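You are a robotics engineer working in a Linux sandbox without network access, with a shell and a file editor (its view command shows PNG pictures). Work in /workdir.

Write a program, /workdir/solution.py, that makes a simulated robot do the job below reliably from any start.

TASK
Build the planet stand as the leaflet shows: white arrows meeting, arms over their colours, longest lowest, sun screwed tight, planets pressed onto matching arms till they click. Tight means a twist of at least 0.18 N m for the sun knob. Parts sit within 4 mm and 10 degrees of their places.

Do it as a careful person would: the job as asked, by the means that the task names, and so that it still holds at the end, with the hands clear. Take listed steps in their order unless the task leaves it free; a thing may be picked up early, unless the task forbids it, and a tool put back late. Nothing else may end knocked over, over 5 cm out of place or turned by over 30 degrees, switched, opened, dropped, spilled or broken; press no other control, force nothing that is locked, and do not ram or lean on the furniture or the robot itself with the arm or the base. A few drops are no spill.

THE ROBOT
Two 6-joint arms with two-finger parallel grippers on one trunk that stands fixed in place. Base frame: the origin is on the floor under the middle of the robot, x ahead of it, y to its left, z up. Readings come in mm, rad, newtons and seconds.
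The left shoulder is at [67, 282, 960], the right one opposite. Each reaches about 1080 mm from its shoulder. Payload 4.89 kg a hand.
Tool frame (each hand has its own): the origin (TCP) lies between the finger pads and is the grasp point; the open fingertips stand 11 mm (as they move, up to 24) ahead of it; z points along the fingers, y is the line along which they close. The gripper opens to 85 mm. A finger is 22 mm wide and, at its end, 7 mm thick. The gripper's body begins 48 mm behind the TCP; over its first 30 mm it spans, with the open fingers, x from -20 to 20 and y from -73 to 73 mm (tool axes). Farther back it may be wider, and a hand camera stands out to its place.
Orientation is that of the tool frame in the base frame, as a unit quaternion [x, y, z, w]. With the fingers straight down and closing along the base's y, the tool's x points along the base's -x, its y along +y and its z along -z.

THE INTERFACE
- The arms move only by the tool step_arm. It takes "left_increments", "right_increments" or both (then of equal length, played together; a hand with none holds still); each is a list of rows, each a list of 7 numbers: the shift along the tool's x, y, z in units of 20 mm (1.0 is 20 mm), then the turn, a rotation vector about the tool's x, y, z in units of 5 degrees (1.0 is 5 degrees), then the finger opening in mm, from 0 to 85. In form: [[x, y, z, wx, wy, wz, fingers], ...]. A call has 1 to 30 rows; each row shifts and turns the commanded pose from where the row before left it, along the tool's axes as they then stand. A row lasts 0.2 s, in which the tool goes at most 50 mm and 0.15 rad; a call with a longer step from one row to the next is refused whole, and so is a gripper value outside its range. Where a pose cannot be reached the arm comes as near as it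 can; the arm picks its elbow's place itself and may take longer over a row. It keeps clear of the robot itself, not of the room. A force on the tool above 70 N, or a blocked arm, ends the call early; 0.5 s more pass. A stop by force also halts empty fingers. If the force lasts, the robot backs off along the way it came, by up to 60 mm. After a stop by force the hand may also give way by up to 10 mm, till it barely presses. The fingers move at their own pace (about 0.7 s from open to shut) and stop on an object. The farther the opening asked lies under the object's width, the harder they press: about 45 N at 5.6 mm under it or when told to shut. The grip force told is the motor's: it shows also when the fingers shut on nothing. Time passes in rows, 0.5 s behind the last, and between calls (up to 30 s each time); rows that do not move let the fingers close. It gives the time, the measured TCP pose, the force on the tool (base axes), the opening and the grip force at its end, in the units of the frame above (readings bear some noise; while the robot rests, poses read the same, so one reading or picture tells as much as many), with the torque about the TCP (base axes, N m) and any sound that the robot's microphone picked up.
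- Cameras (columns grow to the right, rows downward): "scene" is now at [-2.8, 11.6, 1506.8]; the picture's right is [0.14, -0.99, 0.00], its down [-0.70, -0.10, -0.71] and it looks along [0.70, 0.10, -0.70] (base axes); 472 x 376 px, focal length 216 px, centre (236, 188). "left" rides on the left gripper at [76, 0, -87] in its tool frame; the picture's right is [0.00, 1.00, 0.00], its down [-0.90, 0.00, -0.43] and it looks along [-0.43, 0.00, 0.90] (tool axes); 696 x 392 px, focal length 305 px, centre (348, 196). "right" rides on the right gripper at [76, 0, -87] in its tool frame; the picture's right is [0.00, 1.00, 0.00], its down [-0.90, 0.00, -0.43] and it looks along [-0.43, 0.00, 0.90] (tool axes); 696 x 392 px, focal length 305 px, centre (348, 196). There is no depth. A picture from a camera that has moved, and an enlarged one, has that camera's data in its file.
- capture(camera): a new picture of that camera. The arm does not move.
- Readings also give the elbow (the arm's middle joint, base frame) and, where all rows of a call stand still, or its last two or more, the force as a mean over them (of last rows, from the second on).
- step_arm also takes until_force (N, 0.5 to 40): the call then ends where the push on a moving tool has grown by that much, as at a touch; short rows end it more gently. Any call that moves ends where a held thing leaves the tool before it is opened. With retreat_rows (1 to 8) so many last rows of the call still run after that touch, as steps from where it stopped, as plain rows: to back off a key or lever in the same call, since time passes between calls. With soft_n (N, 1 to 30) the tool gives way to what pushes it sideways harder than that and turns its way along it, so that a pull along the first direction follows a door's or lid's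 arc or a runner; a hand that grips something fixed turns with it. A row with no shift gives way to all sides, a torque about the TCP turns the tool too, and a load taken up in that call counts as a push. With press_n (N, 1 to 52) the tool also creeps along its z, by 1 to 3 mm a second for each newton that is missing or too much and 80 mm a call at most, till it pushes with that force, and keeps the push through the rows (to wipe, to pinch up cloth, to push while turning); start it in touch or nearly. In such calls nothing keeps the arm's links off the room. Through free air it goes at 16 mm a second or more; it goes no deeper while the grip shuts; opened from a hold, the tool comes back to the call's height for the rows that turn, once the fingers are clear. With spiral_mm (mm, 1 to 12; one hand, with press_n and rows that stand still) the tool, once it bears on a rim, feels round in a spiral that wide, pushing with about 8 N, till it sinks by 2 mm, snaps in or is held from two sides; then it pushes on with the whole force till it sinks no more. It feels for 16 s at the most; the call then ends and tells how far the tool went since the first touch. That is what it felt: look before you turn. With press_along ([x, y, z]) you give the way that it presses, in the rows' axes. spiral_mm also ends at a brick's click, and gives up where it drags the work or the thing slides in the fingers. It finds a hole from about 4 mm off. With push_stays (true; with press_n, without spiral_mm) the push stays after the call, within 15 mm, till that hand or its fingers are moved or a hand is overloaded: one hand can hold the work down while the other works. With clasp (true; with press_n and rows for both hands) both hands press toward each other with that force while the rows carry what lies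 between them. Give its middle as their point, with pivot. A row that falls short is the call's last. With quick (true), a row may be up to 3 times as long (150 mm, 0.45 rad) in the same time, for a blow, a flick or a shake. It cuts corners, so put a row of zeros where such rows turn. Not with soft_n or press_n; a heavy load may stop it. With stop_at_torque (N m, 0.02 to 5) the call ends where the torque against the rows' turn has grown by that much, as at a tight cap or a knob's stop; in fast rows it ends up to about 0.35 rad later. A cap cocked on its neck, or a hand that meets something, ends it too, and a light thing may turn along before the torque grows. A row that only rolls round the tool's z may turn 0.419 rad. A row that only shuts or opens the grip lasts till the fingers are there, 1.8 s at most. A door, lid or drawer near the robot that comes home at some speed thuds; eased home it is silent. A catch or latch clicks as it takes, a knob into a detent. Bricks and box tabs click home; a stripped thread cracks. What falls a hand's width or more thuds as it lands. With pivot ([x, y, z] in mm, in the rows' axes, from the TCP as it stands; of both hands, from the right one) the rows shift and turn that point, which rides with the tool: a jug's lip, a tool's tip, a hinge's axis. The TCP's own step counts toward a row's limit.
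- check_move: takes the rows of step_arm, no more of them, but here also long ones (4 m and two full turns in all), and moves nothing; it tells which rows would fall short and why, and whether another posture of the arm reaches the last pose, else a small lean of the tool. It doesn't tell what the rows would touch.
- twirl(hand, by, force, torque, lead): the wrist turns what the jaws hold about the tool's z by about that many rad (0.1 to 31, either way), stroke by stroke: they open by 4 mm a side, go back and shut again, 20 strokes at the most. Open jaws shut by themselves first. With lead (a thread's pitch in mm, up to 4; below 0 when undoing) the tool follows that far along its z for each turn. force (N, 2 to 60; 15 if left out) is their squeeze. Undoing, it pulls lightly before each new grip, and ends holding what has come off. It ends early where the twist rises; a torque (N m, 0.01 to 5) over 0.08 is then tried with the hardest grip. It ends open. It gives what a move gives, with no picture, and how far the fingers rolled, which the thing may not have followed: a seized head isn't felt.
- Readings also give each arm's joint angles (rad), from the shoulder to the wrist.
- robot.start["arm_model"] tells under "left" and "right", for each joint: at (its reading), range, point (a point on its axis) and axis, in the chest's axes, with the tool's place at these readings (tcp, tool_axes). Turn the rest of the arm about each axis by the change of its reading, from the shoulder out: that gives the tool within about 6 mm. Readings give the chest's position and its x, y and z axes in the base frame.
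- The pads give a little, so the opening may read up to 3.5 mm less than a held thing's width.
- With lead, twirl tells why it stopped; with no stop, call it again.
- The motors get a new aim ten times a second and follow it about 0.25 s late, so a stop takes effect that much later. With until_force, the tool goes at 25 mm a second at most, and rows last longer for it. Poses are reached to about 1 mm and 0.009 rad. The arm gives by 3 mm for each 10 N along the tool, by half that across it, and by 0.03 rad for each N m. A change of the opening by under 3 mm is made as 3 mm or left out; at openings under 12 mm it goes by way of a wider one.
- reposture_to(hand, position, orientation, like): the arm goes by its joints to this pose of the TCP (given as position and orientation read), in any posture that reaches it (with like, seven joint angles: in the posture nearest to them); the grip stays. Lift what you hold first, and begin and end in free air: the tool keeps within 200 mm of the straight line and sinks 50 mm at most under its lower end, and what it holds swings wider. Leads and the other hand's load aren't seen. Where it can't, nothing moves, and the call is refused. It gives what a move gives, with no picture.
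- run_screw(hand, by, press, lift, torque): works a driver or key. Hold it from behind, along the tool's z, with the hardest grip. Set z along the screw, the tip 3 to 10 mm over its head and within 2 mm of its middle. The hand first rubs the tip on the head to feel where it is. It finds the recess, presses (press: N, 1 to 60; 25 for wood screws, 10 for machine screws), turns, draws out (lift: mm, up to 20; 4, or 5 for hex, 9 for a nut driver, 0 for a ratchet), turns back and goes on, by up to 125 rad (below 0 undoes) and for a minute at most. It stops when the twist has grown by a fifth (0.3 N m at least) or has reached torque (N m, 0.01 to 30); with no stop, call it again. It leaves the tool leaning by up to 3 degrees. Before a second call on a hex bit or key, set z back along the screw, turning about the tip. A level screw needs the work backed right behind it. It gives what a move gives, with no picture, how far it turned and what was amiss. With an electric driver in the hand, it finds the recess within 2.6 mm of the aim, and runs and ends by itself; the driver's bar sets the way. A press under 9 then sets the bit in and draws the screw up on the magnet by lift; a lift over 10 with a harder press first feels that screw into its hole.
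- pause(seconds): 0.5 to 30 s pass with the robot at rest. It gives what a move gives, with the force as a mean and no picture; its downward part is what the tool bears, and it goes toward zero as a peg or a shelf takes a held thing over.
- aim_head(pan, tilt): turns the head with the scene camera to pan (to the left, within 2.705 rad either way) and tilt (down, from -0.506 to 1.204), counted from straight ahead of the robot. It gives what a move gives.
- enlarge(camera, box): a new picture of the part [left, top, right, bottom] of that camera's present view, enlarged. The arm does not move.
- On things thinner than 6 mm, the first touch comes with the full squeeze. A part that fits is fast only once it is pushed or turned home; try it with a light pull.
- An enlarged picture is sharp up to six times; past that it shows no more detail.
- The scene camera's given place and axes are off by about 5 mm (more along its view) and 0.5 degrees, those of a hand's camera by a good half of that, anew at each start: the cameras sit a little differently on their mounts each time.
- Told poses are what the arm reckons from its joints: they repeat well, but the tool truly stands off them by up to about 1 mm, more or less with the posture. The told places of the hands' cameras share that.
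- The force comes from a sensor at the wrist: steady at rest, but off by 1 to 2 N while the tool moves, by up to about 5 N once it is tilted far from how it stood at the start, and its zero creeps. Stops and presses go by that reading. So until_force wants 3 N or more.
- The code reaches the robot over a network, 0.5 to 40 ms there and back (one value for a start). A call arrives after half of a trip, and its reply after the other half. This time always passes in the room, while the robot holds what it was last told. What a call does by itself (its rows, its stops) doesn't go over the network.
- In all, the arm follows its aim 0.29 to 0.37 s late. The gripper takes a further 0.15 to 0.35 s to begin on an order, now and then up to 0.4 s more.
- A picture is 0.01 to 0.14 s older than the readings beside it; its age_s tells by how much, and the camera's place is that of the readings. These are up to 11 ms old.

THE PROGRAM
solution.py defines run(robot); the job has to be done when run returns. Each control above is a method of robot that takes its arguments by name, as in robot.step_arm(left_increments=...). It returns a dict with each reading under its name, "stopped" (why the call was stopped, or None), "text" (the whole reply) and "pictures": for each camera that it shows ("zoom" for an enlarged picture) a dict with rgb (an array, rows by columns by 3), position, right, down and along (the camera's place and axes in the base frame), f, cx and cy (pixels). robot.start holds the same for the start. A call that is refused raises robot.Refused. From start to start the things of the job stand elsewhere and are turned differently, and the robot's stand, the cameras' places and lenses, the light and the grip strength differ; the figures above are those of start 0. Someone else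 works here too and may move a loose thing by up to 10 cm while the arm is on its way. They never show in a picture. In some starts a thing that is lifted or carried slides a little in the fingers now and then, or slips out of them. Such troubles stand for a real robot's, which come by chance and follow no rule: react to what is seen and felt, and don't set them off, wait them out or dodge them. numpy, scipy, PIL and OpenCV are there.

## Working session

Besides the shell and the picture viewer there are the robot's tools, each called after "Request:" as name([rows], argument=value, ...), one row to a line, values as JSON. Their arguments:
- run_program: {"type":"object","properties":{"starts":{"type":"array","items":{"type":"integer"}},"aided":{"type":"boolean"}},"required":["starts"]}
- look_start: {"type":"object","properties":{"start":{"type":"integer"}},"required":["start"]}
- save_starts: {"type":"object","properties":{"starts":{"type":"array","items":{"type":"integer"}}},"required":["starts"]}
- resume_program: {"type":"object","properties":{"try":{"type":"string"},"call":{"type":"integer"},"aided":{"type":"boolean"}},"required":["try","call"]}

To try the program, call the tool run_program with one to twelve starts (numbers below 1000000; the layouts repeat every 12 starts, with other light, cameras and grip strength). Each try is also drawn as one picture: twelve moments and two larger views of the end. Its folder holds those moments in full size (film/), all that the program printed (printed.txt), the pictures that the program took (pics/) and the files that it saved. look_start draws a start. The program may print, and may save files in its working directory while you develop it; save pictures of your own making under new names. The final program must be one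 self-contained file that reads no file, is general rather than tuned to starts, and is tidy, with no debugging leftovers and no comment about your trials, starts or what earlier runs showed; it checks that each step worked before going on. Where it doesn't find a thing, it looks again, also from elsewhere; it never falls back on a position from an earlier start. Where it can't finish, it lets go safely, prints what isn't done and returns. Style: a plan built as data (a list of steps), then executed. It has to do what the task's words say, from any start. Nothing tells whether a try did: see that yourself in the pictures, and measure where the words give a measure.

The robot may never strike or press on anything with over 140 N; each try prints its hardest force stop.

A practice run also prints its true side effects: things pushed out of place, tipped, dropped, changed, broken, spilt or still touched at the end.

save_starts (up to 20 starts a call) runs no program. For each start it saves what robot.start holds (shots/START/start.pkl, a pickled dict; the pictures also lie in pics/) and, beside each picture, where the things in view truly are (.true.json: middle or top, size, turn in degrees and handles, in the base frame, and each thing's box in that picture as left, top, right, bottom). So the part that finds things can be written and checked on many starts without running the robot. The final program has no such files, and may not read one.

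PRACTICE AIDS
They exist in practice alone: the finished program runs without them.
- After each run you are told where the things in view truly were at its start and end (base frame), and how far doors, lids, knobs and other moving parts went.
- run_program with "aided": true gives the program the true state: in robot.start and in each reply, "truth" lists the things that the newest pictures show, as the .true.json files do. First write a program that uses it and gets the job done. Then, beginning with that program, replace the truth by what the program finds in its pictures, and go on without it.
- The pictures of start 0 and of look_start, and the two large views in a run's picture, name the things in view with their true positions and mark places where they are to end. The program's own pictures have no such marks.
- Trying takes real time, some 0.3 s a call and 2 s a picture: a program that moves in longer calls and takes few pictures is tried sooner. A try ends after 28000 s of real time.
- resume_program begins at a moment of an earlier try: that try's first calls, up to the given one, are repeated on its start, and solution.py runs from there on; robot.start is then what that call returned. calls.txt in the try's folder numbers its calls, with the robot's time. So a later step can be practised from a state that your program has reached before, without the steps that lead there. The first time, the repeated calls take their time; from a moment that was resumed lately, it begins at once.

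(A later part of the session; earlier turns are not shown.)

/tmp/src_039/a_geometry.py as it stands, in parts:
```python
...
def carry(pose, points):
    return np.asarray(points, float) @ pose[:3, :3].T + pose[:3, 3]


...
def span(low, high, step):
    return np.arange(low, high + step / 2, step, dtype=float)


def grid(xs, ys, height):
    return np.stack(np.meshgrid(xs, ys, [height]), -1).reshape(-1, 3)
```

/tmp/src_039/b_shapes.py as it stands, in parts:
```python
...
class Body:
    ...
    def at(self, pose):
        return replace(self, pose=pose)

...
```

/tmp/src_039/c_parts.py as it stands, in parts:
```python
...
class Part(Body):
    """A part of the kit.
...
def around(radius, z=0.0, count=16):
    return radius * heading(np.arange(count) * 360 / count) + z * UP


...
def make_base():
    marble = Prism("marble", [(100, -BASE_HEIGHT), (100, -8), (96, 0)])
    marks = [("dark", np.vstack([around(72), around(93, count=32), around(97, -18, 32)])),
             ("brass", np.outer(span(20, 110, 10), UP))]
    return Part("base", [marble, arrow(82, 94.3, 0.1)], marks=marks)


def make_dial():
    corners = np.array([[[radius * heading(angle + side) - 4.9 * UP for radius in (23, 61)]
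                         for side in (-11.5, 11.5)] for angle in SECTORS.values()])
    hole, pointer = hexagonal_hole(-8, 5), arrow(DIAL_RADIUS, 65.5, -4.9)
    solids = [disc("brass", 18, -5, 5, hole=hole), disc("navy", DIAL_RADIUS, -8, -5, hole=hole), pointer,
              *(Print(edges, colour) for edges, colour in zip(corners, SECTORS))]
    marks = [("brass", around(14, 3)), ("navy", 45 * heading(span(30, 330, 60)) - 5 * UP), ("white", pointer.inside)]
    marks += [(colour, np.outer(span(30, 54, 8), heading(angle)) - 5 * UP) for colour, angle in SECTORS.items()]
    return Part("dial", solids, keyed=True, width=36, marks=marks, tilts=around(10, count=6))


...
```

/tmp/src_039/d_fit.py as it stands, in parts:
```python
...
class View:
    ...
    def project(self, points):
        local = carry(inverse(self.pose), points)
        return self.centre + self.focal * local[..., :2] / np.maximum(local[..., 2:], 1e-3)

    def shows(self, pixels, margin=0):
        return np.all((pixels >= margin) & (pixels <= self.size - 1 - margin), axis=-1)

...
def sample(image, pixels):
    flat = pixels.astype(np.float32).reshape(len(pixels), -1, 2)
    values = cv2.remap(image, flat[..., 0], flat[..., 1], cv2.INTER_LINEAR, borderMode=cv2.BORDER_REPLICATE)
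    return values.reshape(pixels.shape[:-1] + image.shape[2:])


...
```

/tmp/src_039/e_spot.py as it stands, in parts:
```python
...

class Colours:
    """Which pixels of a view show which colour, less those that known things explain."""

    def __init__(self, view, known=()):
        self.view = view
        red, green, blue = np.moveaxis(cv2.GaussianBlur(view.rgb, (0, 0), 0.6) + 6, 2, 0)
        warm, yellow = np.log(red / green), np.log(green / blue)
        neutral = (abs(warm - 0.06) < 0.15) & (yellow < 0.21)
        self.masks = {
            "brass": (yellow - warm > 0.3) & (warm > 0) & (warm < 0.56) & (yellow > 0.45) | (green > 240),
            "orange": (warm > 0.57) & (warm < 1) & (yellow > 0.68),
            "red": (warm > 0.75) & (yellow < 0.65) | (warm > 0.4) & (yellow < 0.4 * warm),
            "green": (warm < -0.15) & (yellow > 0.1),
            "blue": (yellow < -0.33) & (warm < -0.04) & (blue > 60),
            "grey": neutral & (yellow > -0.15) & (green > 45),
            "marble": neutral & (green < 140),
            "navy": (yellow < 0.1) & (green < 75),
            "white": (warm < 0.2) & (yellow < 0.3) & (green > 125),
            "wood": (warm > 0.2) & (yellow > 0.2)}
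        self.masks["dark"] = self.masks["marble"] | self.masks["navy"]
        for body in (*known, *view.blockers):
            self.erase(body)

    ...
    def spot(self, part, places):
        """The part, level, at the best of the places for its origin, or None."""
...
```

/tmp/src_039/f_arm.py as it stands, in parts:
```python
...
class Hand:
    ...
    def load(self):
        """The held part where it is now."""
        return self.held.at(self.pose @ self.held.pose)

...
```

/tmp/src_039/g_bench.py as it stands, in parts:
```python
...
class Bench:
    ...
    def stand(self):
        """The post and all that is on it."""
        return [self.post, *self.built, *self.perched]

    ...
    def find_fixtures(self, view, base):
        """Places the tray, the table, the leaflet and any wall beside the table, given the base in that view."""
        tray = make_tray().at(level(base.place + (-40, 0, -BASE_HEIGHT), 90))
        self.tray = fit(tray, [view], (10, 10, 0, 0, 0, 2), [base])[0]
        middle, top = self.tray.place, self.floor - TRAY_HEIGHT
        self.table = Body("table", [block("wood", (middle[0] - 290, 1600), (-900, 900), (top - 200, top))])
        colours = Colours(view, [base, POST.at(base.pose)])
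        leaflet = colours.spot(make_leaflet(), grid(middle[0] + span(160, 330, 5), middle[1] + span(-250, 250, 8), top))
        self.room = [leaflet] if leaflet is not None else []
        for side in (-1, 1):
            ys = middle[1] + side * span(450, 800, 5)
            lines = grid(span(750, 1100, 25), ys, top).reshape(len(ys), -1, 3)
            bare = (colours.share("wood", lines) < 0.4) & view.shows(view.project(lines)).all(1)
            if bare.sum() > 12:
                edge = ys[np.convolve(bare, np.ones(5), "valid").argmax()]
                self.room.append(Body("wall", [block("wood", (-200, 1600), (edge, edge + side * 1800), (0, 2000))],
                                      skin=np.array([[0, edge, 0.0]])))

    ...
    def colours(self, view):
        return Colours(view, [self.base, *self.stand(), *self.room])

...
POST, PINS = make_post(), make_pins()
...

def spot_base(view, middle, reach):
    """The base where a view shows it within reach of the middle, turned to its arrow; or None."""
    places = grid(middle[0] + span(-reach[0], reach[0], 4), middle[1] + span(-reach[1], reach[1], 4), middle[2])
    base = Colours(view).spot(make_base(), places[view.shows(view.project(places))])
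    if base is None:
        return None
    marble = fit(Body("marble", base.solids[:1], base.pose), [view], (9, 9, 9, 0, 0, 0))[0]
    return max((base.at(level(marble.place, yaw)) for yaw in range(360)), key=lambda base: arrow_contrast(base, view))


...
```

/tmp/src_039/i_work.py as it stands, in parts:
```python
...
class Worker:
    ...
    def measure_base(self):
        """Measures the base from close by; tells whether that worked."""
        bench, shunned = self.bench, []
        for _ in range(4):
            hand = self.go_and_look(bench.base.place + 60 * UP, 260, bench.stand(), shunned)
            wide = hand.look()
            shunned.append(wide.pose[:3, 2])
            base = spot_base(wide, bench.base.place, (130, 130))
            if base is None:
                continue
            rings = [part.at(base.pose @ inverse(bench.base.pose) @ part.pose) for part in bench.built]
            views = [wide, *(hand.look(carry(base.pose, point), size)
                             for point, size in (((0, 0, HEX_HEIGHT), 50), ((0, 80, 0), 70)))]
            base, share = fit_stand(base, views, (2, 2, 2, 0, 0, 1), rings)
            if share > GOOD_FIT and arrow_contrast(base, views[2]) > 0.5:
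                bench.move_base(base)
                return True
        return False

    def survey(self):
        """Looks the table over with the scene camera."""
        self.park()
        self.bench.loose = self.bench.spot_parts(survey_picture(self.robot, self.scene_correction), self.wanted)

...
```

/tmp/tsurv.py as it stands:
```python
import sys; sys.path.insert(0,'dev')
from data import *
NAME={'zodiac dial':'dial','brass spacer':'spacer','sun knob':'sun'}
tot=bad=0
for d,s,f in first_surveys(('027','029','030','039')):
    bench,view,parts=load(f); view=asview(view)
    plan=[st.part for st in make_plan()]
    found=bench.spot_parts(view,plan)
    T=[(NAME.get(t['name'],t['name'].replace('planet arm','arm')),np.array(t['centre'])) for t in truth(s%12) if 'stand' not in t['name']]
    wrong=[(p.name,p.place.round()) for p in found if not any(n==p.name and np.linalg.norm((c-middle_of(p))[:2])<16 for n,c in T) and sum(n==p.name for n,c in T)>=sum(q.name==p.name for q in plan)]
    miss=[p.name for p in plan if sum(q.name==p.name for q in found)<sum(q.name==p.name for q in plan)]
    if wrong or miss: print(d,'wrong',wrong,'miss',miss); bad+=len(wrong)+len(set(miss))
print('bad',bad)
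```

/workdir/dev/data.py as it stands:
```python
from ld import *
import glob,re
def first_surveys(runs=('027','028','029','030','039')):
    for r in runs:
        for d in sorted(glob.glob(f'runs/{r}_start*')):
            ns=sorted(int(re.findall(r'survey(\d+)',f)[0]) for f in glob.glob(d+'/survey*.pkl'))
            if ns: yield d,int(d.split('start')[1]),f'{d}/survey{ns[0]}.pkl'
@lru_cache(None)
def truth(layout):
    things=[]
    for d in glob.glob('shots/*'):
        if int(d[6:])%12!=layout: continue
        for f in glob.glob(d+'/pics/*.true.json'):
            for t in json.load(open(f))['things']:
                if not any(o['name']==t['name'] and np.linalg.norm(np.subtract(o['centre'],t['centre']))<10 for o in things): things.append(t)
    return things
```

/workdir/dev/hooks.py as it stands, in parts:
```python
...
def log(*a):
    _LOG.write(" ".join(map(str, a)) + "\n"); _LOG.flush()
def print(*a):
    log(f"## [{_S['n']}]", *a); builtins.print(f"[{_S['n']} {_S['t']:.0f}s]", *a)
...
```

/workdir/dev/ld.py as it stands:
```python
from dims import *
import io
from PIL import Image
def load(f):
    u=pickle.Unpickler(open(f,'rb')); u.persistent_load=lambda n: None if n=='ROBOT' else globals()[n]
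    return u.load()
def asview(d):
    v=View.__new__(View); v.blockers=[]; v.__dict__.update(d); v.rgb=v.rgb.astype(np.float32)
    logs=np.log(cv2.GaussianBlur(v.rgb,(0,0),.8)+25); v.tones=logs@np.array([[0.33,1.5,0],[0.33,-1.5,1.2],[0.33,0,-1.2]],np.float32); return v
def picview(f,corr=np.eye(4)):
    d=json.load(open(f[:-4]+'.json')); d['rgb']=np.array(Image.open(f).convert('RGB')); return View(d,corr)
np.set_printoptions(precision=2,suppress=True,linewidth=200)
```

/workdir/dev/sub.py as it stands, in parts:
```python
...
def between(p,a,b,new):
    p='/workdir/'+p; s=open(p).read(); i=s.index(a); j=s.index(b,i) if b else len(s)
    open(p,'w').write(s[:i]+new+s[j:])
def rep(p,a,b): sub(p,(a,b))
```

```bash
cd /workdir && cat > /tmp/p.py <<'EOF'
import sys; sys.path.insert(0,'dev')
from sub import *
between('src/e_spot.py','class Colours:','        self.masks["dark"]','''TRAY_COLOUR = np.array([164.0, 125.0, 85.0])


def hues(rgb):
    """How warm and how yellow the colours are."""
    return -np.diff(np.log(np.moveaxis(rgb, -1, 0)), axis=0)


def balance(view, tray):
    """The gains that give the tray its usual colour in this view, if enough of it shows."""
    pixels = view.project(carry(tray.pose, grid(span(-400, 400, 16), span(-150, 150, 15), 0)))
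    shown = sample(view.rgb, pixels[None])[0][view.shows(pixels)] + 6
    wooden = shown[np.all(abs(hues(shown).T - hues(TRAY_COLOUR)) < 0.2, axis=1)]
    return TRAY_COLOUR / np.median(wooden, 0) if len(wooden) > 30 else 1.0


class Colours:
    """Which pixels of a view show which colour, less those that known things explain."""

    def __init__(self, view, known=(), tray=None):
        self.view = view
        smooth = cv2.GaussianBlur(view.rgb, (0, 0), 0.6) + 6
        balanced = smooth * (1.0 if tray is None else balance(view, tray))
        (warm, yellow), green, blue = hues(balanced), balanced[..., 1], balanced[..., 2]
        neutral = (abs(warm - 0.06) < 0.15) & (yellow < 0.21)
        self.masks = {
            "brass": (yellow - warm > 0.3) & (warm > 0) & (warm < 0.54) & (yellow > 0.45) | (smooth[..., 1] > 240),
            "orange": (warm > 0.53) & (warm < 1) & (yellow > 0.64),
            "red": (warm > 0.75) & (yellow < 0.65) | (warm > 0.4) & (yellow < 0.4 * warm),
            "green": (warm < -0.15) & (yellow > 0.1),
            "blue": (yellow < -0.33) & (warm < -0.04) & (blue > 60),
            "grey": neutral & (yellow > -0.15) & (green > 45),
            "marble": neutral & (green < 140),
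            "navy": (yellow < 0.1) & (green < 75),
            "white": (warm < 0.2) & (yellow < 0.3) & (green > 115),
            "wood": (warm > 0.2) & (yellow > 0.2)}
''')
rep('src/g_bench.py','Colours(view, [base, POST.at(base.pose)])','Colours(view, [base, POST.at(base.pose)], self.tray)')
rep('src/g_bench.py','Colours(view, [self.base, *self.stand(), *self.room])','Colours(view, [self.base, *self.stand(), *self.room], self.tray)')
rep('src/g_bench.py','def spot_base(view, middle, reach):','def spot_base(view, middle, reach, tray=None):')
rep('src/g_bench.py','Colours(view).spot(make_base()','Colours(view, tray=tray).spot(make_base()')
rep('src/i_work.py','spot_base(wide, bench.base.place, (130, 130))','spot_base(wide, bench.base.place, (130, 130), bench.tray)')
rep('src/c_parts.py','''    return Part("dial", solids, keyed=True, width=36, marks=marks, tilts=around(10, count=6))''','''    return Part("dial", solids, keyed=True, width=36, marks=marks, rough_marks=marks[:4], tilts=around(10, count=6))''')
EOF
cat dev/sub.py; python3 /tmp/p.py; sed -n 1,50p src/e_spot.py; time python3 /tmp/tsurv.py
```

```text
def sub(p,*pairs):
    p='/workdir/'+p; s=open(p).read()
    for a,b in pairs:
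        assert a in s,(p,a); s=s.replace(a,b)
    open(p,'w').write(s)
def between(p,a,b,new):
    p='/workdir/'+p; s=open(p).read(); i=s.index(a); j=s.index(b,i) if b else len(s)
    open(p,'w').write(s[:i]+new+s[j:])
def rep(p,a,b): sub(p,(a,b))
# --------------------------------------------------------------------------
# Spotting parts by their colours
# --------------------------------------------------------------------------

SHADES = {"marble": ("marble", "grey", "navy", "white"),
          "navy": ("marble", "grey", "navy", "white", "blue")}


TRAY_COLOUR = np.array([164.0, 125.0, 85.0])


def hues(rgb):
    """How warm and how yellow the colours are."""
    return -np.diff(np.log(np.moveaxis(rgb, -1, 0)), axis=0)


def balance(view, tray):
    """The gains that give the tray its usual colour in this view, if enough of it shows."""
    pixels = view.project(carry(tray.pose, grid(span(-400, 400, 16), span(-150, 150, 15), 0)))
    shown = sample(view.rgb, pixels[None])[0][view.shows(pixels)] + 6
    wooden = shown[np.all(abs(hues(shown).T - hues(TRAY_COLOUR)) < 0.2, axis=1)]
    return TRAY_COLOUR / np.median(wooden, 0) if len(wooden) > 30 else 1.0


class Colours:
    """Which pixels of a view show which colour, less those that known things explain."""

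    def __init__(self, view, known=(), tray=None):
        self.view = view
        smooth = cv2.GaussianBlur(view.rgb, (0, 0), 0.6) + 6
        balanced = smooth * (1.0 if tray is None else balance(view, tray))
        (warm, yellow), green, blue = hues(balanced), balanced[..., 1], balanced[..., 2]
        neutral = (abs(warm - 0.06) < 0.15) & (yellow < 0.21)
        self.masks = {
            "brass": (yellow - warm > 0.3) & (warm > 0) & (warm < 0.54) & (yellow > 0.45) | (smooth[..., 1] > 240),
            "orange": (warm > 0.53) & (warm < 1) & (yellow > 0.64),
            "red": (warm > 0.75) & (yellow < 0.65) | (warm > 0.4) & (yellow < 0.4 * warm),
            "green": (warm < -0.15) & (yellow > 0.1),
            "blue": (yellow < -0.33) & (warm < -0.04) & (blue > 60),
            "grey": neutral & (yellow > -0.15) & (green > 45),
            "marble": neutral & (green < 140),
            "navy": (yellow < 0.1) & (green < 75),
            "white": (warm < 0.2) & (yellow < 0.3) & (green > 115),
            "wood": (warm > 0.2) & (yellow > 0.2)}
        self.masks["dark"] = self.masks["marble"] | self.masks["navy"]
        for body in (*known, *view.blockers):
            self.erase(body)

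    def erase(self, body, margin=3.0):
        for solid in body.solids:
runs/027_start9 wrong [('grey arm', array([ 963., -446.,  743.]))] miss []
runs/029_start40 wrong [('blue planet', array([707., 504., 755.]))] miss []
runs/029_start45 wrong [('grey arm', array([ 967., -453.,  744.]))] miss []
runs/030_start48 wrong [('grey planet', array([694., 641., 752.]))] miss []
runs/030_start50 wrong [('sun', array([956., 404., 758.]))] miss []
runs/030_start57 wrong [('grey arm', array([ 962., -448.,  744.]))] miss []
runs/039_start70 wrong [('blue planet', array([976., 430., 755.]))] miss []
runs/039_start71 wrong [('green planet', array([941., 650., 753.])), ('grey planet', array([901., 529., 760.]))] miss []
bad 9
real	3m39.131s
user	4m54.753s
sys	0m18.480s
```

```bash
cd /workdir && cat > /tmp/t4.py <<'EOF'
import sys; sys.path.insert(0,'dev')
from data import *
ims=[]
for d,s,f in first_surveys(('027','029','030','039')):
    P={9:(963,-446,743),40:(707,504,755),48:(694,641,752),50:(956,404,758),70:(976,430,755),71:(920,590,755)}.get(s)
    if P is None: continue
    bench,view,parts=load(f); view=asview(view)
    x,y=view.project(np.array(P,float)).round().astype(int); im=view.rgb.astype(np.uint8)[:,:,::-1].copy()
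    cv2.circle(im,(int(x),int(y)),22,(255,0,255),1)
    im=cv2.copyMakeBorder(im,200,200,200,200,cv2.BORDER_CONSTANT)
    ims.append(cv2.resize(im[y+100:y+300,x+70:x+330],None,fx=2,fy=2))
    print(s,[(t['name'],t['centre']) for t in truth(s%12) if t['name'] in('grey planet arm','blue planet','sun knob','grey planet','green planet')])
cv2.imwrite('/tmp/m.png',np.vstack([np.hstack(ims[:3]),np.hstack(ims[3:6])]))
EOF
python3 /tmp/t4.py
```

```text
9 [('grey planet arm', [945.0, -416.0, 764.0]), ('blue planet', [741.0, 323.0, 765.0]), ('green planet', [997.0, 394.0, 752.0]), ('grey planet', [708.0, 193.0, 760.0])]
40 [('grey planet arm', [717.0, -11.0, 764.0]), ('blue planet', [692.0, 497.0, 765.0]), ('green planet', [631.0, 444.0, 753.0]), ('grey planet', [883.0, 470.0, 764.0])]
48 [('grey planet arm', [938.0, -114.0, 764.0]), ('blue planet', [681.0, 424.0, 765.0]), ('grey planet', [893.0, 422.0, 760.0]), ('sun knob', [687.0, 335.0, 768.0]), ('green planet', [862.0, 493.0, 762.0])]
50 [('grey planet arm', [944.0, -230.0, 764.0]), ('blue planet', [731.0, 427.0, 754.0]), ('green planet', [669.0, 294.0, 763.0]), ('grey planet', [703.0, 151.0, 760.0]), ('sun knob', [940.0, 400.0, 766.0])]
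70 [('grey planet arm', [747.0, -73.0, 764.0]), ('blue planet', [962.0, 421.0, 755.0]), ('green planet', [772.0, 381.0, 763.0]), ('grey planet', [788.0, 261.0, 760.0]), ('sun knob', [758.0, 74.0, 768.0])]
71 [('grey planet arm', [695.0, -79.0, 764.0]), ('blue planet', [733.0, 285.0, 765.0]), ('grey planet', [883.0, 520.0, 764.0]), ('sun knob', [639.0, 416.0, 760.0]), ('green planet', [927.0, 642.0, 753.0])]
```

View /tmp/m.png

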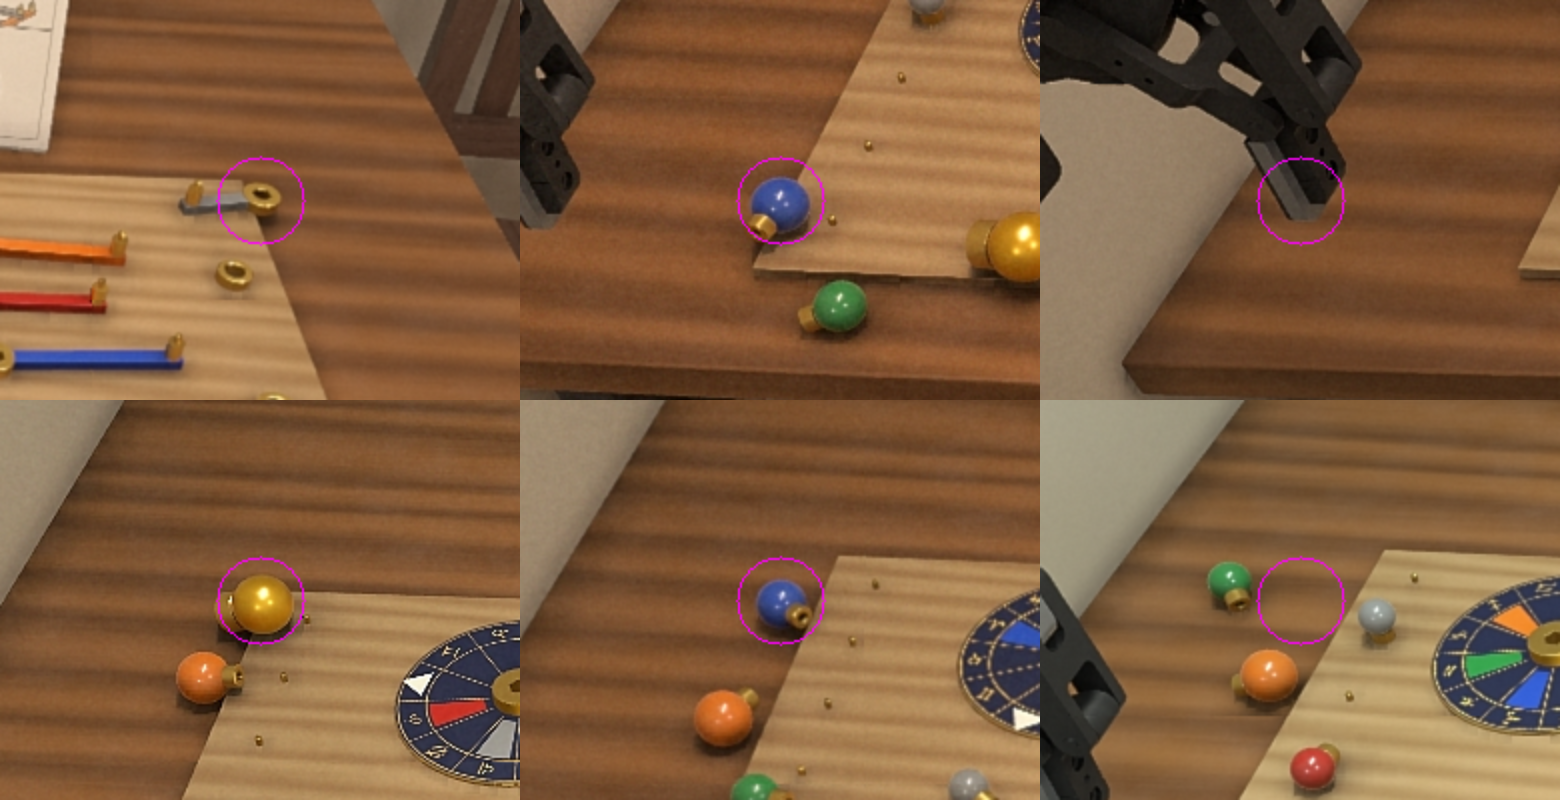

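```bash
cd /workdir && for s in 67 69 70; do echo "=== $s"; grep -E "^##|TEST DROP|==== step" runs/039_start$s/log.txt | cut -c1-110 | awk '/==== step/{printf "%s ",$3; next}{print}' ; done; cat dev/l.sh
```

```text
=== 67
0 1 2 3 4 5 6 7 8 9    TEST DROP at row 2
## [284] grey arm: the grey arm is no longer in the fingers
10 11    TEST DROP at row 4
## [376] sun: the sun is no longer in the fingers
12 13 14    TEST DROP at row 15
## [606] grey planet: the grey planet is no longer in the fingers
   TEST DROP at row 15
## [652] grey planet: the grey planet is no longer in the fingers
15    TEST DROP at row 7
## [710] red planet: the red planet is no longer in the fingers
16 ## [787] blue planet: the blue planet is not to be found
## [825] blue planet: the blue planet is not to be found
## [865] blue planet: the blue planet is not to be found
## [905] blue planet: the blue planet is not to be found
## [942] blue planet: the blue planet is not to be found
## [982] blue planet: the blue planet is not to be found
## [1022] blue planet: the blue planet is not to be found
## [1062] blue planet: the blue planet is not to be found
## [1100] blue planet: the blue planet is not to be found
## [1139] blue planet: the blue planet is not to be found
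## [1143] Not done: blue planet
=== 69
0 1 2 3 4 5 6 7 8 9 10 11 12 13    TEST DROP at row 0
## [595] green planet: the green planet is no longer in the fingers
   TEST DROP at row 0
## [635] green planet: the green planet is no longer in the fingers
   TEST DROP at row 10
## [669] green planet: the green planet is no longer in the fingers
   TEST DROP at row 2
## [708] green planet: the green planet is no longer in the fingers
   TEST DROP at row 6
## [759] green planet: the green planet is no longer in the fingers
   TEST DROP at row 3
## [808] green planet: the green planet is no longer in the fingers
   TEST DROP at row 12
## [857] green planet: the green planet is no longer in the fingers
## [884] green planet: the green planet has moved
   TEST DROP at row 2
## [933] green planet: the green planet is no longer in the fingers
14 15 16 ## [1072] The stand is built.
=== 70
0 1 2    TEST DROP at row 14
## [100] spacer: the spacer is no longer in the fingers
3 4 ## [182] spacer: the spacer is no longer in the fingers
5 6 7 8    TEST DROP at row 10
## [326] spacer: the spacer is no longer in the fingers
9 10 11    TEST DROP at row 9
## [439] sun: the sun is no longer in the fingers
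12    TEST DROP at row 4
## [677] orange planet: the orange planet is no longer in the fingers
   TEST DROP at row 12
## [710] orange planet: the orange planet is no longer in the fingers
## [750] orange planet: the orange planet is not to be found
## [790] orange planet: the orange planet is not to be found
## [832] orange planet: the orange planet is not to be found
## [873] orange planet: the orange planet is not to be found
## [913] orange planet: the orange planet is not to be found
## [954] orange planet: the orange planet is not to be found
## [993] orange planet: the orange planet is not to be found
## [1030] orange planet: the orange planet is not to be found
13    TEST DROP at row 12
## [1061] green planet: the green planet is no longer in the fingers
   TEST DROP at row 14
## [1096] green planet: the green planet is no longer in the fingers
   TEST DROP at row 13
## [1129] green planet: the green planet is no longer in the fingers
## [1174] green planet: the green planet is not to be found
## [1218] green planet: the green planet is not to be found
## [1270] green planet: the green planet is not to be found
## [1311] green planet: the green planet is not to be found
## [1352] green planet: the green planet is not to be found
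## [1392] green planet: the green planet is not to be found
## [1433] green planet: the green planet is not to be found
14 15    TEST DROP at row 1
## [1478] red planet: the red planet is no longer in the fingers
16 ## [1572] Not done: orange planet, green planet
#!/bin/bash
# l.sh START [from-step [to-step]] : log of the latest run that has one
f=$(ls runs/*_start$1/log.txt | tail -1); echo $f
if [ -z "$2" ]; then cut -c1-${W:-210} $f; else sed -n "/^==== step $2 /,/^==== step ${3:-99} /p" $f | cut -c1-${W:-210}; fi
```

```bash
cd /workdir && python3 - <<'EOF'
import glob,re,collections
for r in ('029','039'):
  for d in sorted(glob.glob(f'runs/{r}_start*')):
    st=None; c=collections.Counter(); dr=collections.Counter()
    for l in open(d+'/log.txt'):
        if l.startswith('==== step'): st=int(l.split()[2])
        if 'shift<pick_up' in l: c[st]+=1
        if l.startswith('##') and 'built' not in l: dr[st]+=1
    print(d, ' '.join(f"{c[k]}{'('+str(dr[k])+')' if dr[k] else ''}".ljust(6) for k in range(17)), sum(c.values()))
EOF
grep -E "^##|TEST DROP|grasp|pick_up|let_go|locate " runs/039_start69/log.txt | sed -n '/green planet/,$p' | cut -c1-170 | head -90
```

```text
runs/029_start36 1      1      1      1      1      1      1      1      1      1      1      1      1      1      1      2      1      18
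runs/029_start37 1      1      1      1      1(1)   1      1      1      1      1      1      1      1      1      1      2(6)   1(1)   18
runs/029_start38 1      1      1      1      1      2(1)   1      2(1)   1      1      1      1      1      1      1      2      2(1)   21
runs/029_start39 1      1      2(1)   1      1      1      2(1)   1      1      1      1      1(7)   0      0      0      0      0      14
runs/029_start40 1      1      2(1)   1      1      1      1      1      1      1      1      1      1      1      2      2      1      20
runs/029_start41 1      1      1      1      1      1      1      1      1      1      1      1      1      1      2(1)   2      1      19
runs/029_start42 1      1      1      1      1      1      1      1      2(1)   1      1      1      1      2      1      2      1      20
runs/029_start43 1      1      1      1      1      1      3(2)   1      1      1      1      1      1(1)   1(1)   2(1)   1      1      20
runs/029_start44 1      2      1      1      1      1      1      1      1      1      1(1)   1      1      1      1      30(6)  1(1)   47
runs/029_start45 1      1(1)   1      3(2)   1      1      1      1      1      2(1)   1      1      1      2      1      2      1      22
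runs/029_start46 1      1      1      1      1      1      1      1      1      1      1      1      1      2      2(1)   2      2      21
runs/029_start47 1      1      1      2(1)   1      1      1      1      1      1      1      1      1      2      1      1      1      19
runs/039_start60 1      1      3(2)   1      1(1)   1      1      1      1      1      1      1      3(1)   4(2)   1      1      1      24
runs/039_start61 1      1      1      3(1)   1      1      1      2(1)   1      1      1      1      1      2(1)   2      1      1      22
runs/039_start62 3(2)   1      1      3(1)   1      1      1      1      1      3(1)   1      1      2      2(1)   1      1      1      25
runs/039_start63 1      1      1      1      1      1      1      1      1      1      1      1      4(1)   2(1)   2      2      1      23
runs/039_start64 1      1      1      1      1      2(1)   3(2)   1      1      1      5(11)  0      0      0      0      0      0      18
runs/039_start65 1      2(1)   1      1      1      1      1      1      3(2)   2(1)   1      1      3(1)   2(1)   4(2)   1      1      27
runs/039_start66 1      1      1      3(2)   1      2(1)   1      1      1      1      1      1      2      5(3)   2(1)   1      2(1)   27
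runs/039_start67 1      1      1      1      1      1      1      1      1      2(1)   1      2(1)   1      1      4(2)   2(1)   0(11)  22
runs/039_start68 1      3(1)   1      1      3(2)   2(1)   1      1      5(12)  0      0      0      0      0      0      0      0      18
runs/039_start69 1      1      1      1      1      1      1      1      1      1      1      1      2      14(9)  1      1      1      31
runs/039_start70 1      1      2(1)   1      1(1)   1      1      1      2(1)   1      1      2(1)   3(10)  4(10)  1      2(1)   2(1)   27
runs/039_start71 0(11)  0      0      0      0      0      0      0      0      0      0      0      0      0      0      0      0      0
   fit107 locate green planet q=0.89 at [999.28 391.01 752.38] d [ 1.1  -0.73 -0.8 ] rot [62.83 40.92  3.44] tilt 75.0 yaw 26.2
   grasp green planet inf None None 0.8s
   grasp green planet inf None None 0.8s
   grasp green planet 1.49 left (20, 180) 1.9s
574 1006s l rest<grip<take_hold<pick_up n=1  992.8 391.5 767.9 F 0.1 0.8 0.4 T -0.12 0.04 -0.04 w 34.3 41.0  
575 1008s l shift<pick_up n=4  993.1 391.6 807.9 F 0.0 0.8 -0.8 T -0.1 0.0 -0.04 w 34.3 40.8  
580 1022s l rest<grip<let_go<set_down n=1  822.6 247.5 777.0 F 0.3 1.5 -0.4 T -0.2 0.09 0.09 w 53.2 0.1  
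581 1024s l shift<let_go n=3  822.7 247.6 817.0 F 0.3 1.7 -0.9 T -0.2 0.09 0.09 w 53.2 0.2  
582 1026s l travel<go_and_look<locate n=3  827.8 249.3 855.5 F -0.1 0.1 -1.6 T -0.02 -0.01 0.02 w 53.2 0.0  
583 1027s l rest<grip<go_and_look<locate n=1  827.8 249.3 855.5 F -0.3 0.6 -1.6 T -0.09 -0.02 0.02 w 85.2 0.0  
   fit111 locate green planet q=0.91 at [820.04 254.55 761.34] d [ 0.14 -0.14 -0.85] rot [-75.39   2.18  -1.89] tilt 75.4 yaw -2.6
   grasp green planet 2.63 left (50, 180) 3.2s
591 1040s l rest<grip<take_hold<pick_up n=1  820.8 261.7 775.4 F 2.2 0.5 1.7 T -0.09 -0.1 0.03 w 26.4 40.7  
592 1042s l shift<pick_up n=5  820.9 261.9 814.0 F 0.4 0.5 -2.2 T -0.16 0.08 -0.03 w 26.4 41.0  
   TEST DROP at row 0
## [595] green planet: the green planet is no longer in the fingers
623 1102s l travel<go_and_look<locate n=19  855.7 233.7 855.8 F 0.2 1.1 -0.7 T -0.16 0.05 0.03 w 85.2 0.0  
   fit119 locate green planet q=0.92 at [859.47 223.18 761.28] d [-0.93  0.84 -0.9 ] rot [-31.78  68.24  -5.26] tilt 75.2 yaw -42.6
   grasp green planet 3.34 left (60, 180) 2.4s
631 1114s l rest<grip<take_hold<pick_up n=1  863.6 224.2 776.5 F 0.3 1.2 -0.7 T -0.13 0.11 0.04 w 26.9 40.5  
632 1115s l shift<pick_up n=4  863.5 224.3 816.3 F 0.7 0.8 -2.0 T -0.11 0.2 0.05 w 26.9 40.9  
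   TEST DROP at row 0
## [635] green planet: the green planet is no longer in the fingers
657 1163s l travel<go_and_look<locate n=18  846.2 227.3 851.8 F 0.1 1.0 -0.8 T -0.14 0.03 0.03 w 84.8 0.0  
   fit127 locate green planet q=0.95 at [851.25 219.06 761.61] d [-0.77  0.92 -0.57] rot [-30.12  69.47  -6.84] tilt 75.7 yaw -45.1
   grasp green planet 3.35 left (60, 180) 1.8s
665 1174s l rest<grip<take_hold<pick_up n=1  856.3 220.9 775.7 F 0.4 1.1 0.5 T -0.17 0.06 0.06 w 27.2 41.0  
666 1176s l shift<pick_up n=5  856.2 221.1 815.0 F 0.4 0.0 -2.1 T -0.02 0.12 0.02 w 27.2 40.7  
   TEST DROP at row 10
## [669] green planet: the green planet is no longer in the fingers
696 1235s l travel<go_and_look<locate n=21  899.0 152.3 853.1 F 0.4 0.6 0.0 T -0.08 0.06 -0.02 w 85.2 0.1  
   fit135 locate green planet q=0.87 at [917.95 128.52 761.65] d [ 0.04  0.01 -0.54] rot [-63.75  26.34   7.86] tilt 68.9 yaw -7.6
   grasp green planet 3.48 left (50, 180) 2.4s
704 1248s l rest<grip<take_hold<pick_up n=1  917.3 134.7 775.7 F -2.7 1.7 3.5 T -0.01 0.18 0.0 w 27.2 41.4  
705 1250s l shift<pick_up n=5  918.4 134.7 814.4 F 0.6 1.0 -2.3 T -0.2 0.09 -0.01 w 27.2 40.6  
   TEST DROP at row 2
## [708] green planet: the green planet is no longer in the fingers
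729 1297s l travel<go_and_look<locate n=24  982.2 98.3 831.2 F -0.2 0.9 0.9 T -0.08 0.02 -0.08 w 85.2 0.1  
   fit143 locate green planet q=0.81 at [1017.52   64.13  754.29] d [-0.23  2.71  1.11] rot [ 38.86 -69.59  -1.  ] tilt 79.7 yaw -44.1
   grasp green planet inf None None 0.7s
   grasp green planet inf None None 0.2s
   grasp green planet 4.22 left (50, 0) 1.2s
738 1318s l rest<grip<take_hold<pick_up n=1  1008.7 72.5 763.5 F 0.3 0.7 4.0 T 0.0 0.11 -0.1 w 35.5 40.6  
739 1320s l shift<pick_up n=5  1008.8 72.5 802.7 F -0.3 0.1 -0.2 T 0.02 -0.01 -0.01 w 35.5 40.6  
745 1342s l rest<grip<let_go<set_down n=1  833.7 251.2 772.6 F 0.3 1.9 1.2 T -0.26 0.17 -0.17 w 53.2 0.1  
746 1344s l shift<let_go n=3  833.5 251.1 812.8 F 0.1 2.0 0.8 T -0.23 0.09 -0.2 w 53.2 0.1  
747 1346s l travel<go_and_look<locate n=8  853.4 259.0 855.4 F 1.0 1.1 -1.3 T -0.15 0.15 0.01 w 52.9 0.0  
748 1348s l rest<grip<go_and_look<locate n=1  853.5 259.2 855.3 F 0.6 0.9 -1.0 T -0.12 0.1 0.01 w 85.2 0.1  
   fit147 locate green planet q=0.89 at [840.77 253.7  761.51] d [ 1.33  0.4  -0.67] rot [74.42  0.41  0.46] tilt 74.4 yaw 0.6
   grasp green planet 2.43 left (50, 180) 3.0s
755 1360s l rest<grip<take_hold<pick_up n=1  840.9 248.0 777.8 F 0.0 1.4 0.9 T -0.25 0.0 0.03 w 27.2 40.8  
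756 1361s l shift<pick_up n=5  841.2 247.9 817.6 F 1.0 1.3 -1.4 T -0.11 0.15 0.06 w 27.2 41.0  
   TEST DROP at row 6
## [759] green planet: the green planet is no longer in the fingers
782 1410s l travel<go_and_look<locate n=19  856.2 187.0 855.4 F 0.2 1.6 -0.9 T -0.24 0.03 0.03 w 85.2 0.1  
   fit155 locate green planet q=0.81 at [863.88 180.88 760.81] d [-0.59 -1.18 -1.38] rot [-83.56 147.18  -7.6 ] tilt 168.2 yaw -120.3
   grasp green planet inf None None 0.2s
   grasp green planet 7.38 left (130, 195) 3.2s
789 1424s l rest<grip<take_hold<pick_up n=1  864.7 193.0 773.3 F -0.9 0.3 3.5 T 0.01 0.06 -0.01 w 26.9 41.0  
790 1425s l shift<pick_up n=5  864.5 192.2 811.7 F 0.1 0.9 -1.2 T -0.18 0.04 -0.01 w 26.9 40.8  
794 1439s l rest<grip<let_go<set_down n=1  676.9 50.3 782.8 F 0.1 1.6 2.6 T 0.03 0.29 -0.21 w 38.4 0.0  
795 1440s l shift<let_go n=3  676.8 50.2 822.7 F 0.1 0.8 1.9 T 0.04 0.22 -0.14 w 38.4 0.2  
796 1443s l travel<go_and_look<locate n=9  692.8 35.5 867.6 F -0.4 1.5 -1.0 T -0.23 -0.05 0.02 w 38.4 0.0  
797 1444s l rest<grip<go_and_look<locate n=1  692.8 35.5 867.3 F 0.0 1.2 -0.5 T -0.16 0.02 0.03 w 85.2 0.1  
   fit159 locate green planet q=0.71 at [695.14  52.31 761.88] d [-0.2 -0.1 -0.3] rot [168.4    0.23   1.62] tilt 168.4 yaw 0.3
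   grasp green planet inf None None 0.2s
   grasp green planet 6.92 left (120, 180) 1.9s
804 1458s l rest<grip<take_hold<pick_up n=1  696.1 40.5 773.7 F 0.6 2.4 0.5 T -0.3 0.1 0.1 w 26.9 40.5  
805 1459s l shift<pick_up n=5  695.5 40.3 813.8 F 0.6 2.7 -0.5 T -0.29 0.09 0.06 w 26.9 41.1  
   TEST DROP at row 3
## [808] green planet: the green planet is no longer in the fingers
829 1508s l travel<go_and_look<locate n=17  702.8 78.5 853.7 F -0.8 1.4 -1.1 T -0.19 -0.09 0.01 w 84.8 0.1  
   fit168 locate green planet q=0.73 at [706.41  70.59 761.87] d [ 1.34  1.86 -0.31] rot [ -83.76 -150.24   13.33] tilt 168.4 yaw 121.5
   grasp green planet inf None None 0.3s
   grasp green planet 5.33 left (110, 180) 4.2s
838 1526s l rest<grip<take_hold<pick_up n=1  694.3 67.3 771.4 F 0.4 2.5 1.7 T -0.25 0.25 -0.31 w 27.2 41.1  
839 1528s l shift<pick_up n=5  694.0 67.0 811.3 F 0.3 2.4 1.6 T -0.26 0.29 -0.31 w 27.2 40.7  
843 1554s l rest<grip<let_go<set_down n=1  798.4 232.1 778.1 F 0.6 0.6 -0.1 T -0.09 0.12 0.01 w 38.1 0.0  
844 1555s l shift<let_go n=2  798.7 232.0 817.4 F 0.2 1.4 -0.9 T -0.23 0.08 0.06 w 38.1 0.1  
845 1557s l travel<go_and_look<locate n=4  797.5 233.0 857.7 F 0.3 0.8 -0.9 T -0.11 0.06 0.01 w 38.1 0.0  
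846 1559s l rest<grip<go_and_look<locate n=1  797.4 232.9 857.9 F 0.2 1.0 -0.6 T -0.14 0.05 0.0 w 85.2 0.1  
   fit172 locate green planet q=0.81 at [792.04 229.46 761.42] d [ 0.29  0.5  -0.77] rot [ 64.74 -31.22   4.6 ] tilt 71.9 yaw -13.5
   grasp green planet 2.54 left (50, 180) 5.8s
853 1572s l rest<grip<take_hold<pick_up n=1  790.4 223.9 777.2 F 0.4 1.9 0.8 T -0.26 0.06 0.01 w 26.9 40.3  
854 1574s l shift<pick_up n=5  790.2 223.8 816.3 F 1.1 1.5 -0.8 T -0.19 0.14 0.03 w 26.9 40.5  
   TEST DROP at row 12
## [857] green planet: the green planet is no longer in the fingers
880 1623s l travel<go_and_look<locate n=18  822.1 185.0 855.3 F -0.5 1.3 -0.2 T -0.18 -0.06 0.02 w 84.8 0.1  
   fit180 locate green planet q=0.92 at [821.7  177.88 768.07] d [-2.64  3.41  5.89] rot [-0.57 -0.2  -0.  ] tilt 0.6 yaw 0.0
   grasp green planet 1.88 left (40, 180) 0.9s
```

```bash
cd /workdir && ls runs/039_start67/survey*.jpg | sort -V | head -8; grep -n "spotted" runs/039_start67/log.txt | head -8; ls runs/039_start70/survey*.jpg | sort -V | tr '\n' ' ' | cut -c1-3000 | sed 's/runs.039_start70.survey//g'; python3 - <<'EOF'
import cv2,numpy as np,glob,re
def S(s):
    return {int(re.findall(r'survey(\d+)',f)[0]):f for f in glob.glob(f'runs/039_start{s}/survey*.jpg')}
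a=S(67); k=sorted(a)
b=S(70); kb=[n for n in sorted(b) if n>1129]
c=S(68); kc=sorted(c)
crop=lambda f:cv2.imread(f)[150:620,200:1150]
big=lambda d,ks:[n for n in ks if cv2.imread(d[n]).shape[0]>400]
ka=big(a,k); print(ka[:6], big(b,kb)[:2], big(c,kc))
ims=[crop(a[ka[1]]),crop(a[ka[2]]),crop(b[big(b,kb)[0]]),crop(c[big(c,kc)[-1]])]
cv2.imwrite('/tmp/m.png',np.vstack([np.hstack(ims[:2]),np.hstack(ims[2:])]))
EOF
```

```text
runs/039_start67/survey26.jpg
runs/039_start67/survey303.jpg
runs/039_start67/survey393.jpg
runs/039_start67/survey624.jpg
runs/039_start67/survey670.jpg
runs/039_start67/survey727.jpg
runs/039_start67/survey763.jpg
runs/039_start67/survey769.jpg
23:   spotted 17 of 17 missing []
311:   spotted 8 of 8 missing []
402:   spotted 6 of 6 missing []
650:   spotted 3 of 3 missing []
696:   spotted 3 of 3 missing []
752:   spotted 1 of 2 missing ['blue planet']
784:   spotted 0 of 1 missing ['blue planet']
785:   spotted 0 of 1 missing ['blue planet']
27.jpg 312.jpg 394.jpg 457.jpg 694.jpg 727.jpg 733.jpg 736.jpg 738.jpg 741.jpg 744.jpg 747.jpg 750.jpg 765.jpg 771.jpg 774.jpg 776.jpg 780.jpg 784.jpg 787.jpg 790.jpg 807.jpg 813.jpg 816.jpg 818.jpg 821.jpg 824.jpg 828.jpg 832.jpg 847.jpg 853.jpg 856.jpg 858.jpg 862.jpg 866.jpg 870.jpg 873.jpg 889.jpg 895.jpg 897.jpg 899.jpg 903.jpg 907.jpg 910.jpg 913.jpg 929.jpg 935.jpg 938.jpg 940.jpg 943.jpg 946.jpg 951.jpg 954.jpg 969.jpg 975.jpg 978.jpg 980.jpg 983.jpg 986.jpg 989.jpg 993.jpg 1008.jpg 1014.jpg 1016.jpg 1018.jpg 1021.jpg 1024.jpg 1027.jpg 1030.jpg 1081.jpg 1116.jpg 1151.jpg 1157.jpg 1159.jpg 1161.jpg 1165.jpg 1168.jpg 1171.jpg 1174.jpg 1191.jpg 1197.jpg 1199.jpg 1201.jpg 1205.jpg 1210.jpg 1214.jpg 1218.jpg 1236.jpg 1251.jpg 1253.jpg 1255.jpg 1259.jpg 1263.jpg 1266.jpg 1270.jpg runs/039_start70/surve
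[26, 303, 393, 624, 670, 727] [1151, 1157] [26, 103, 429, 488, 543]
```

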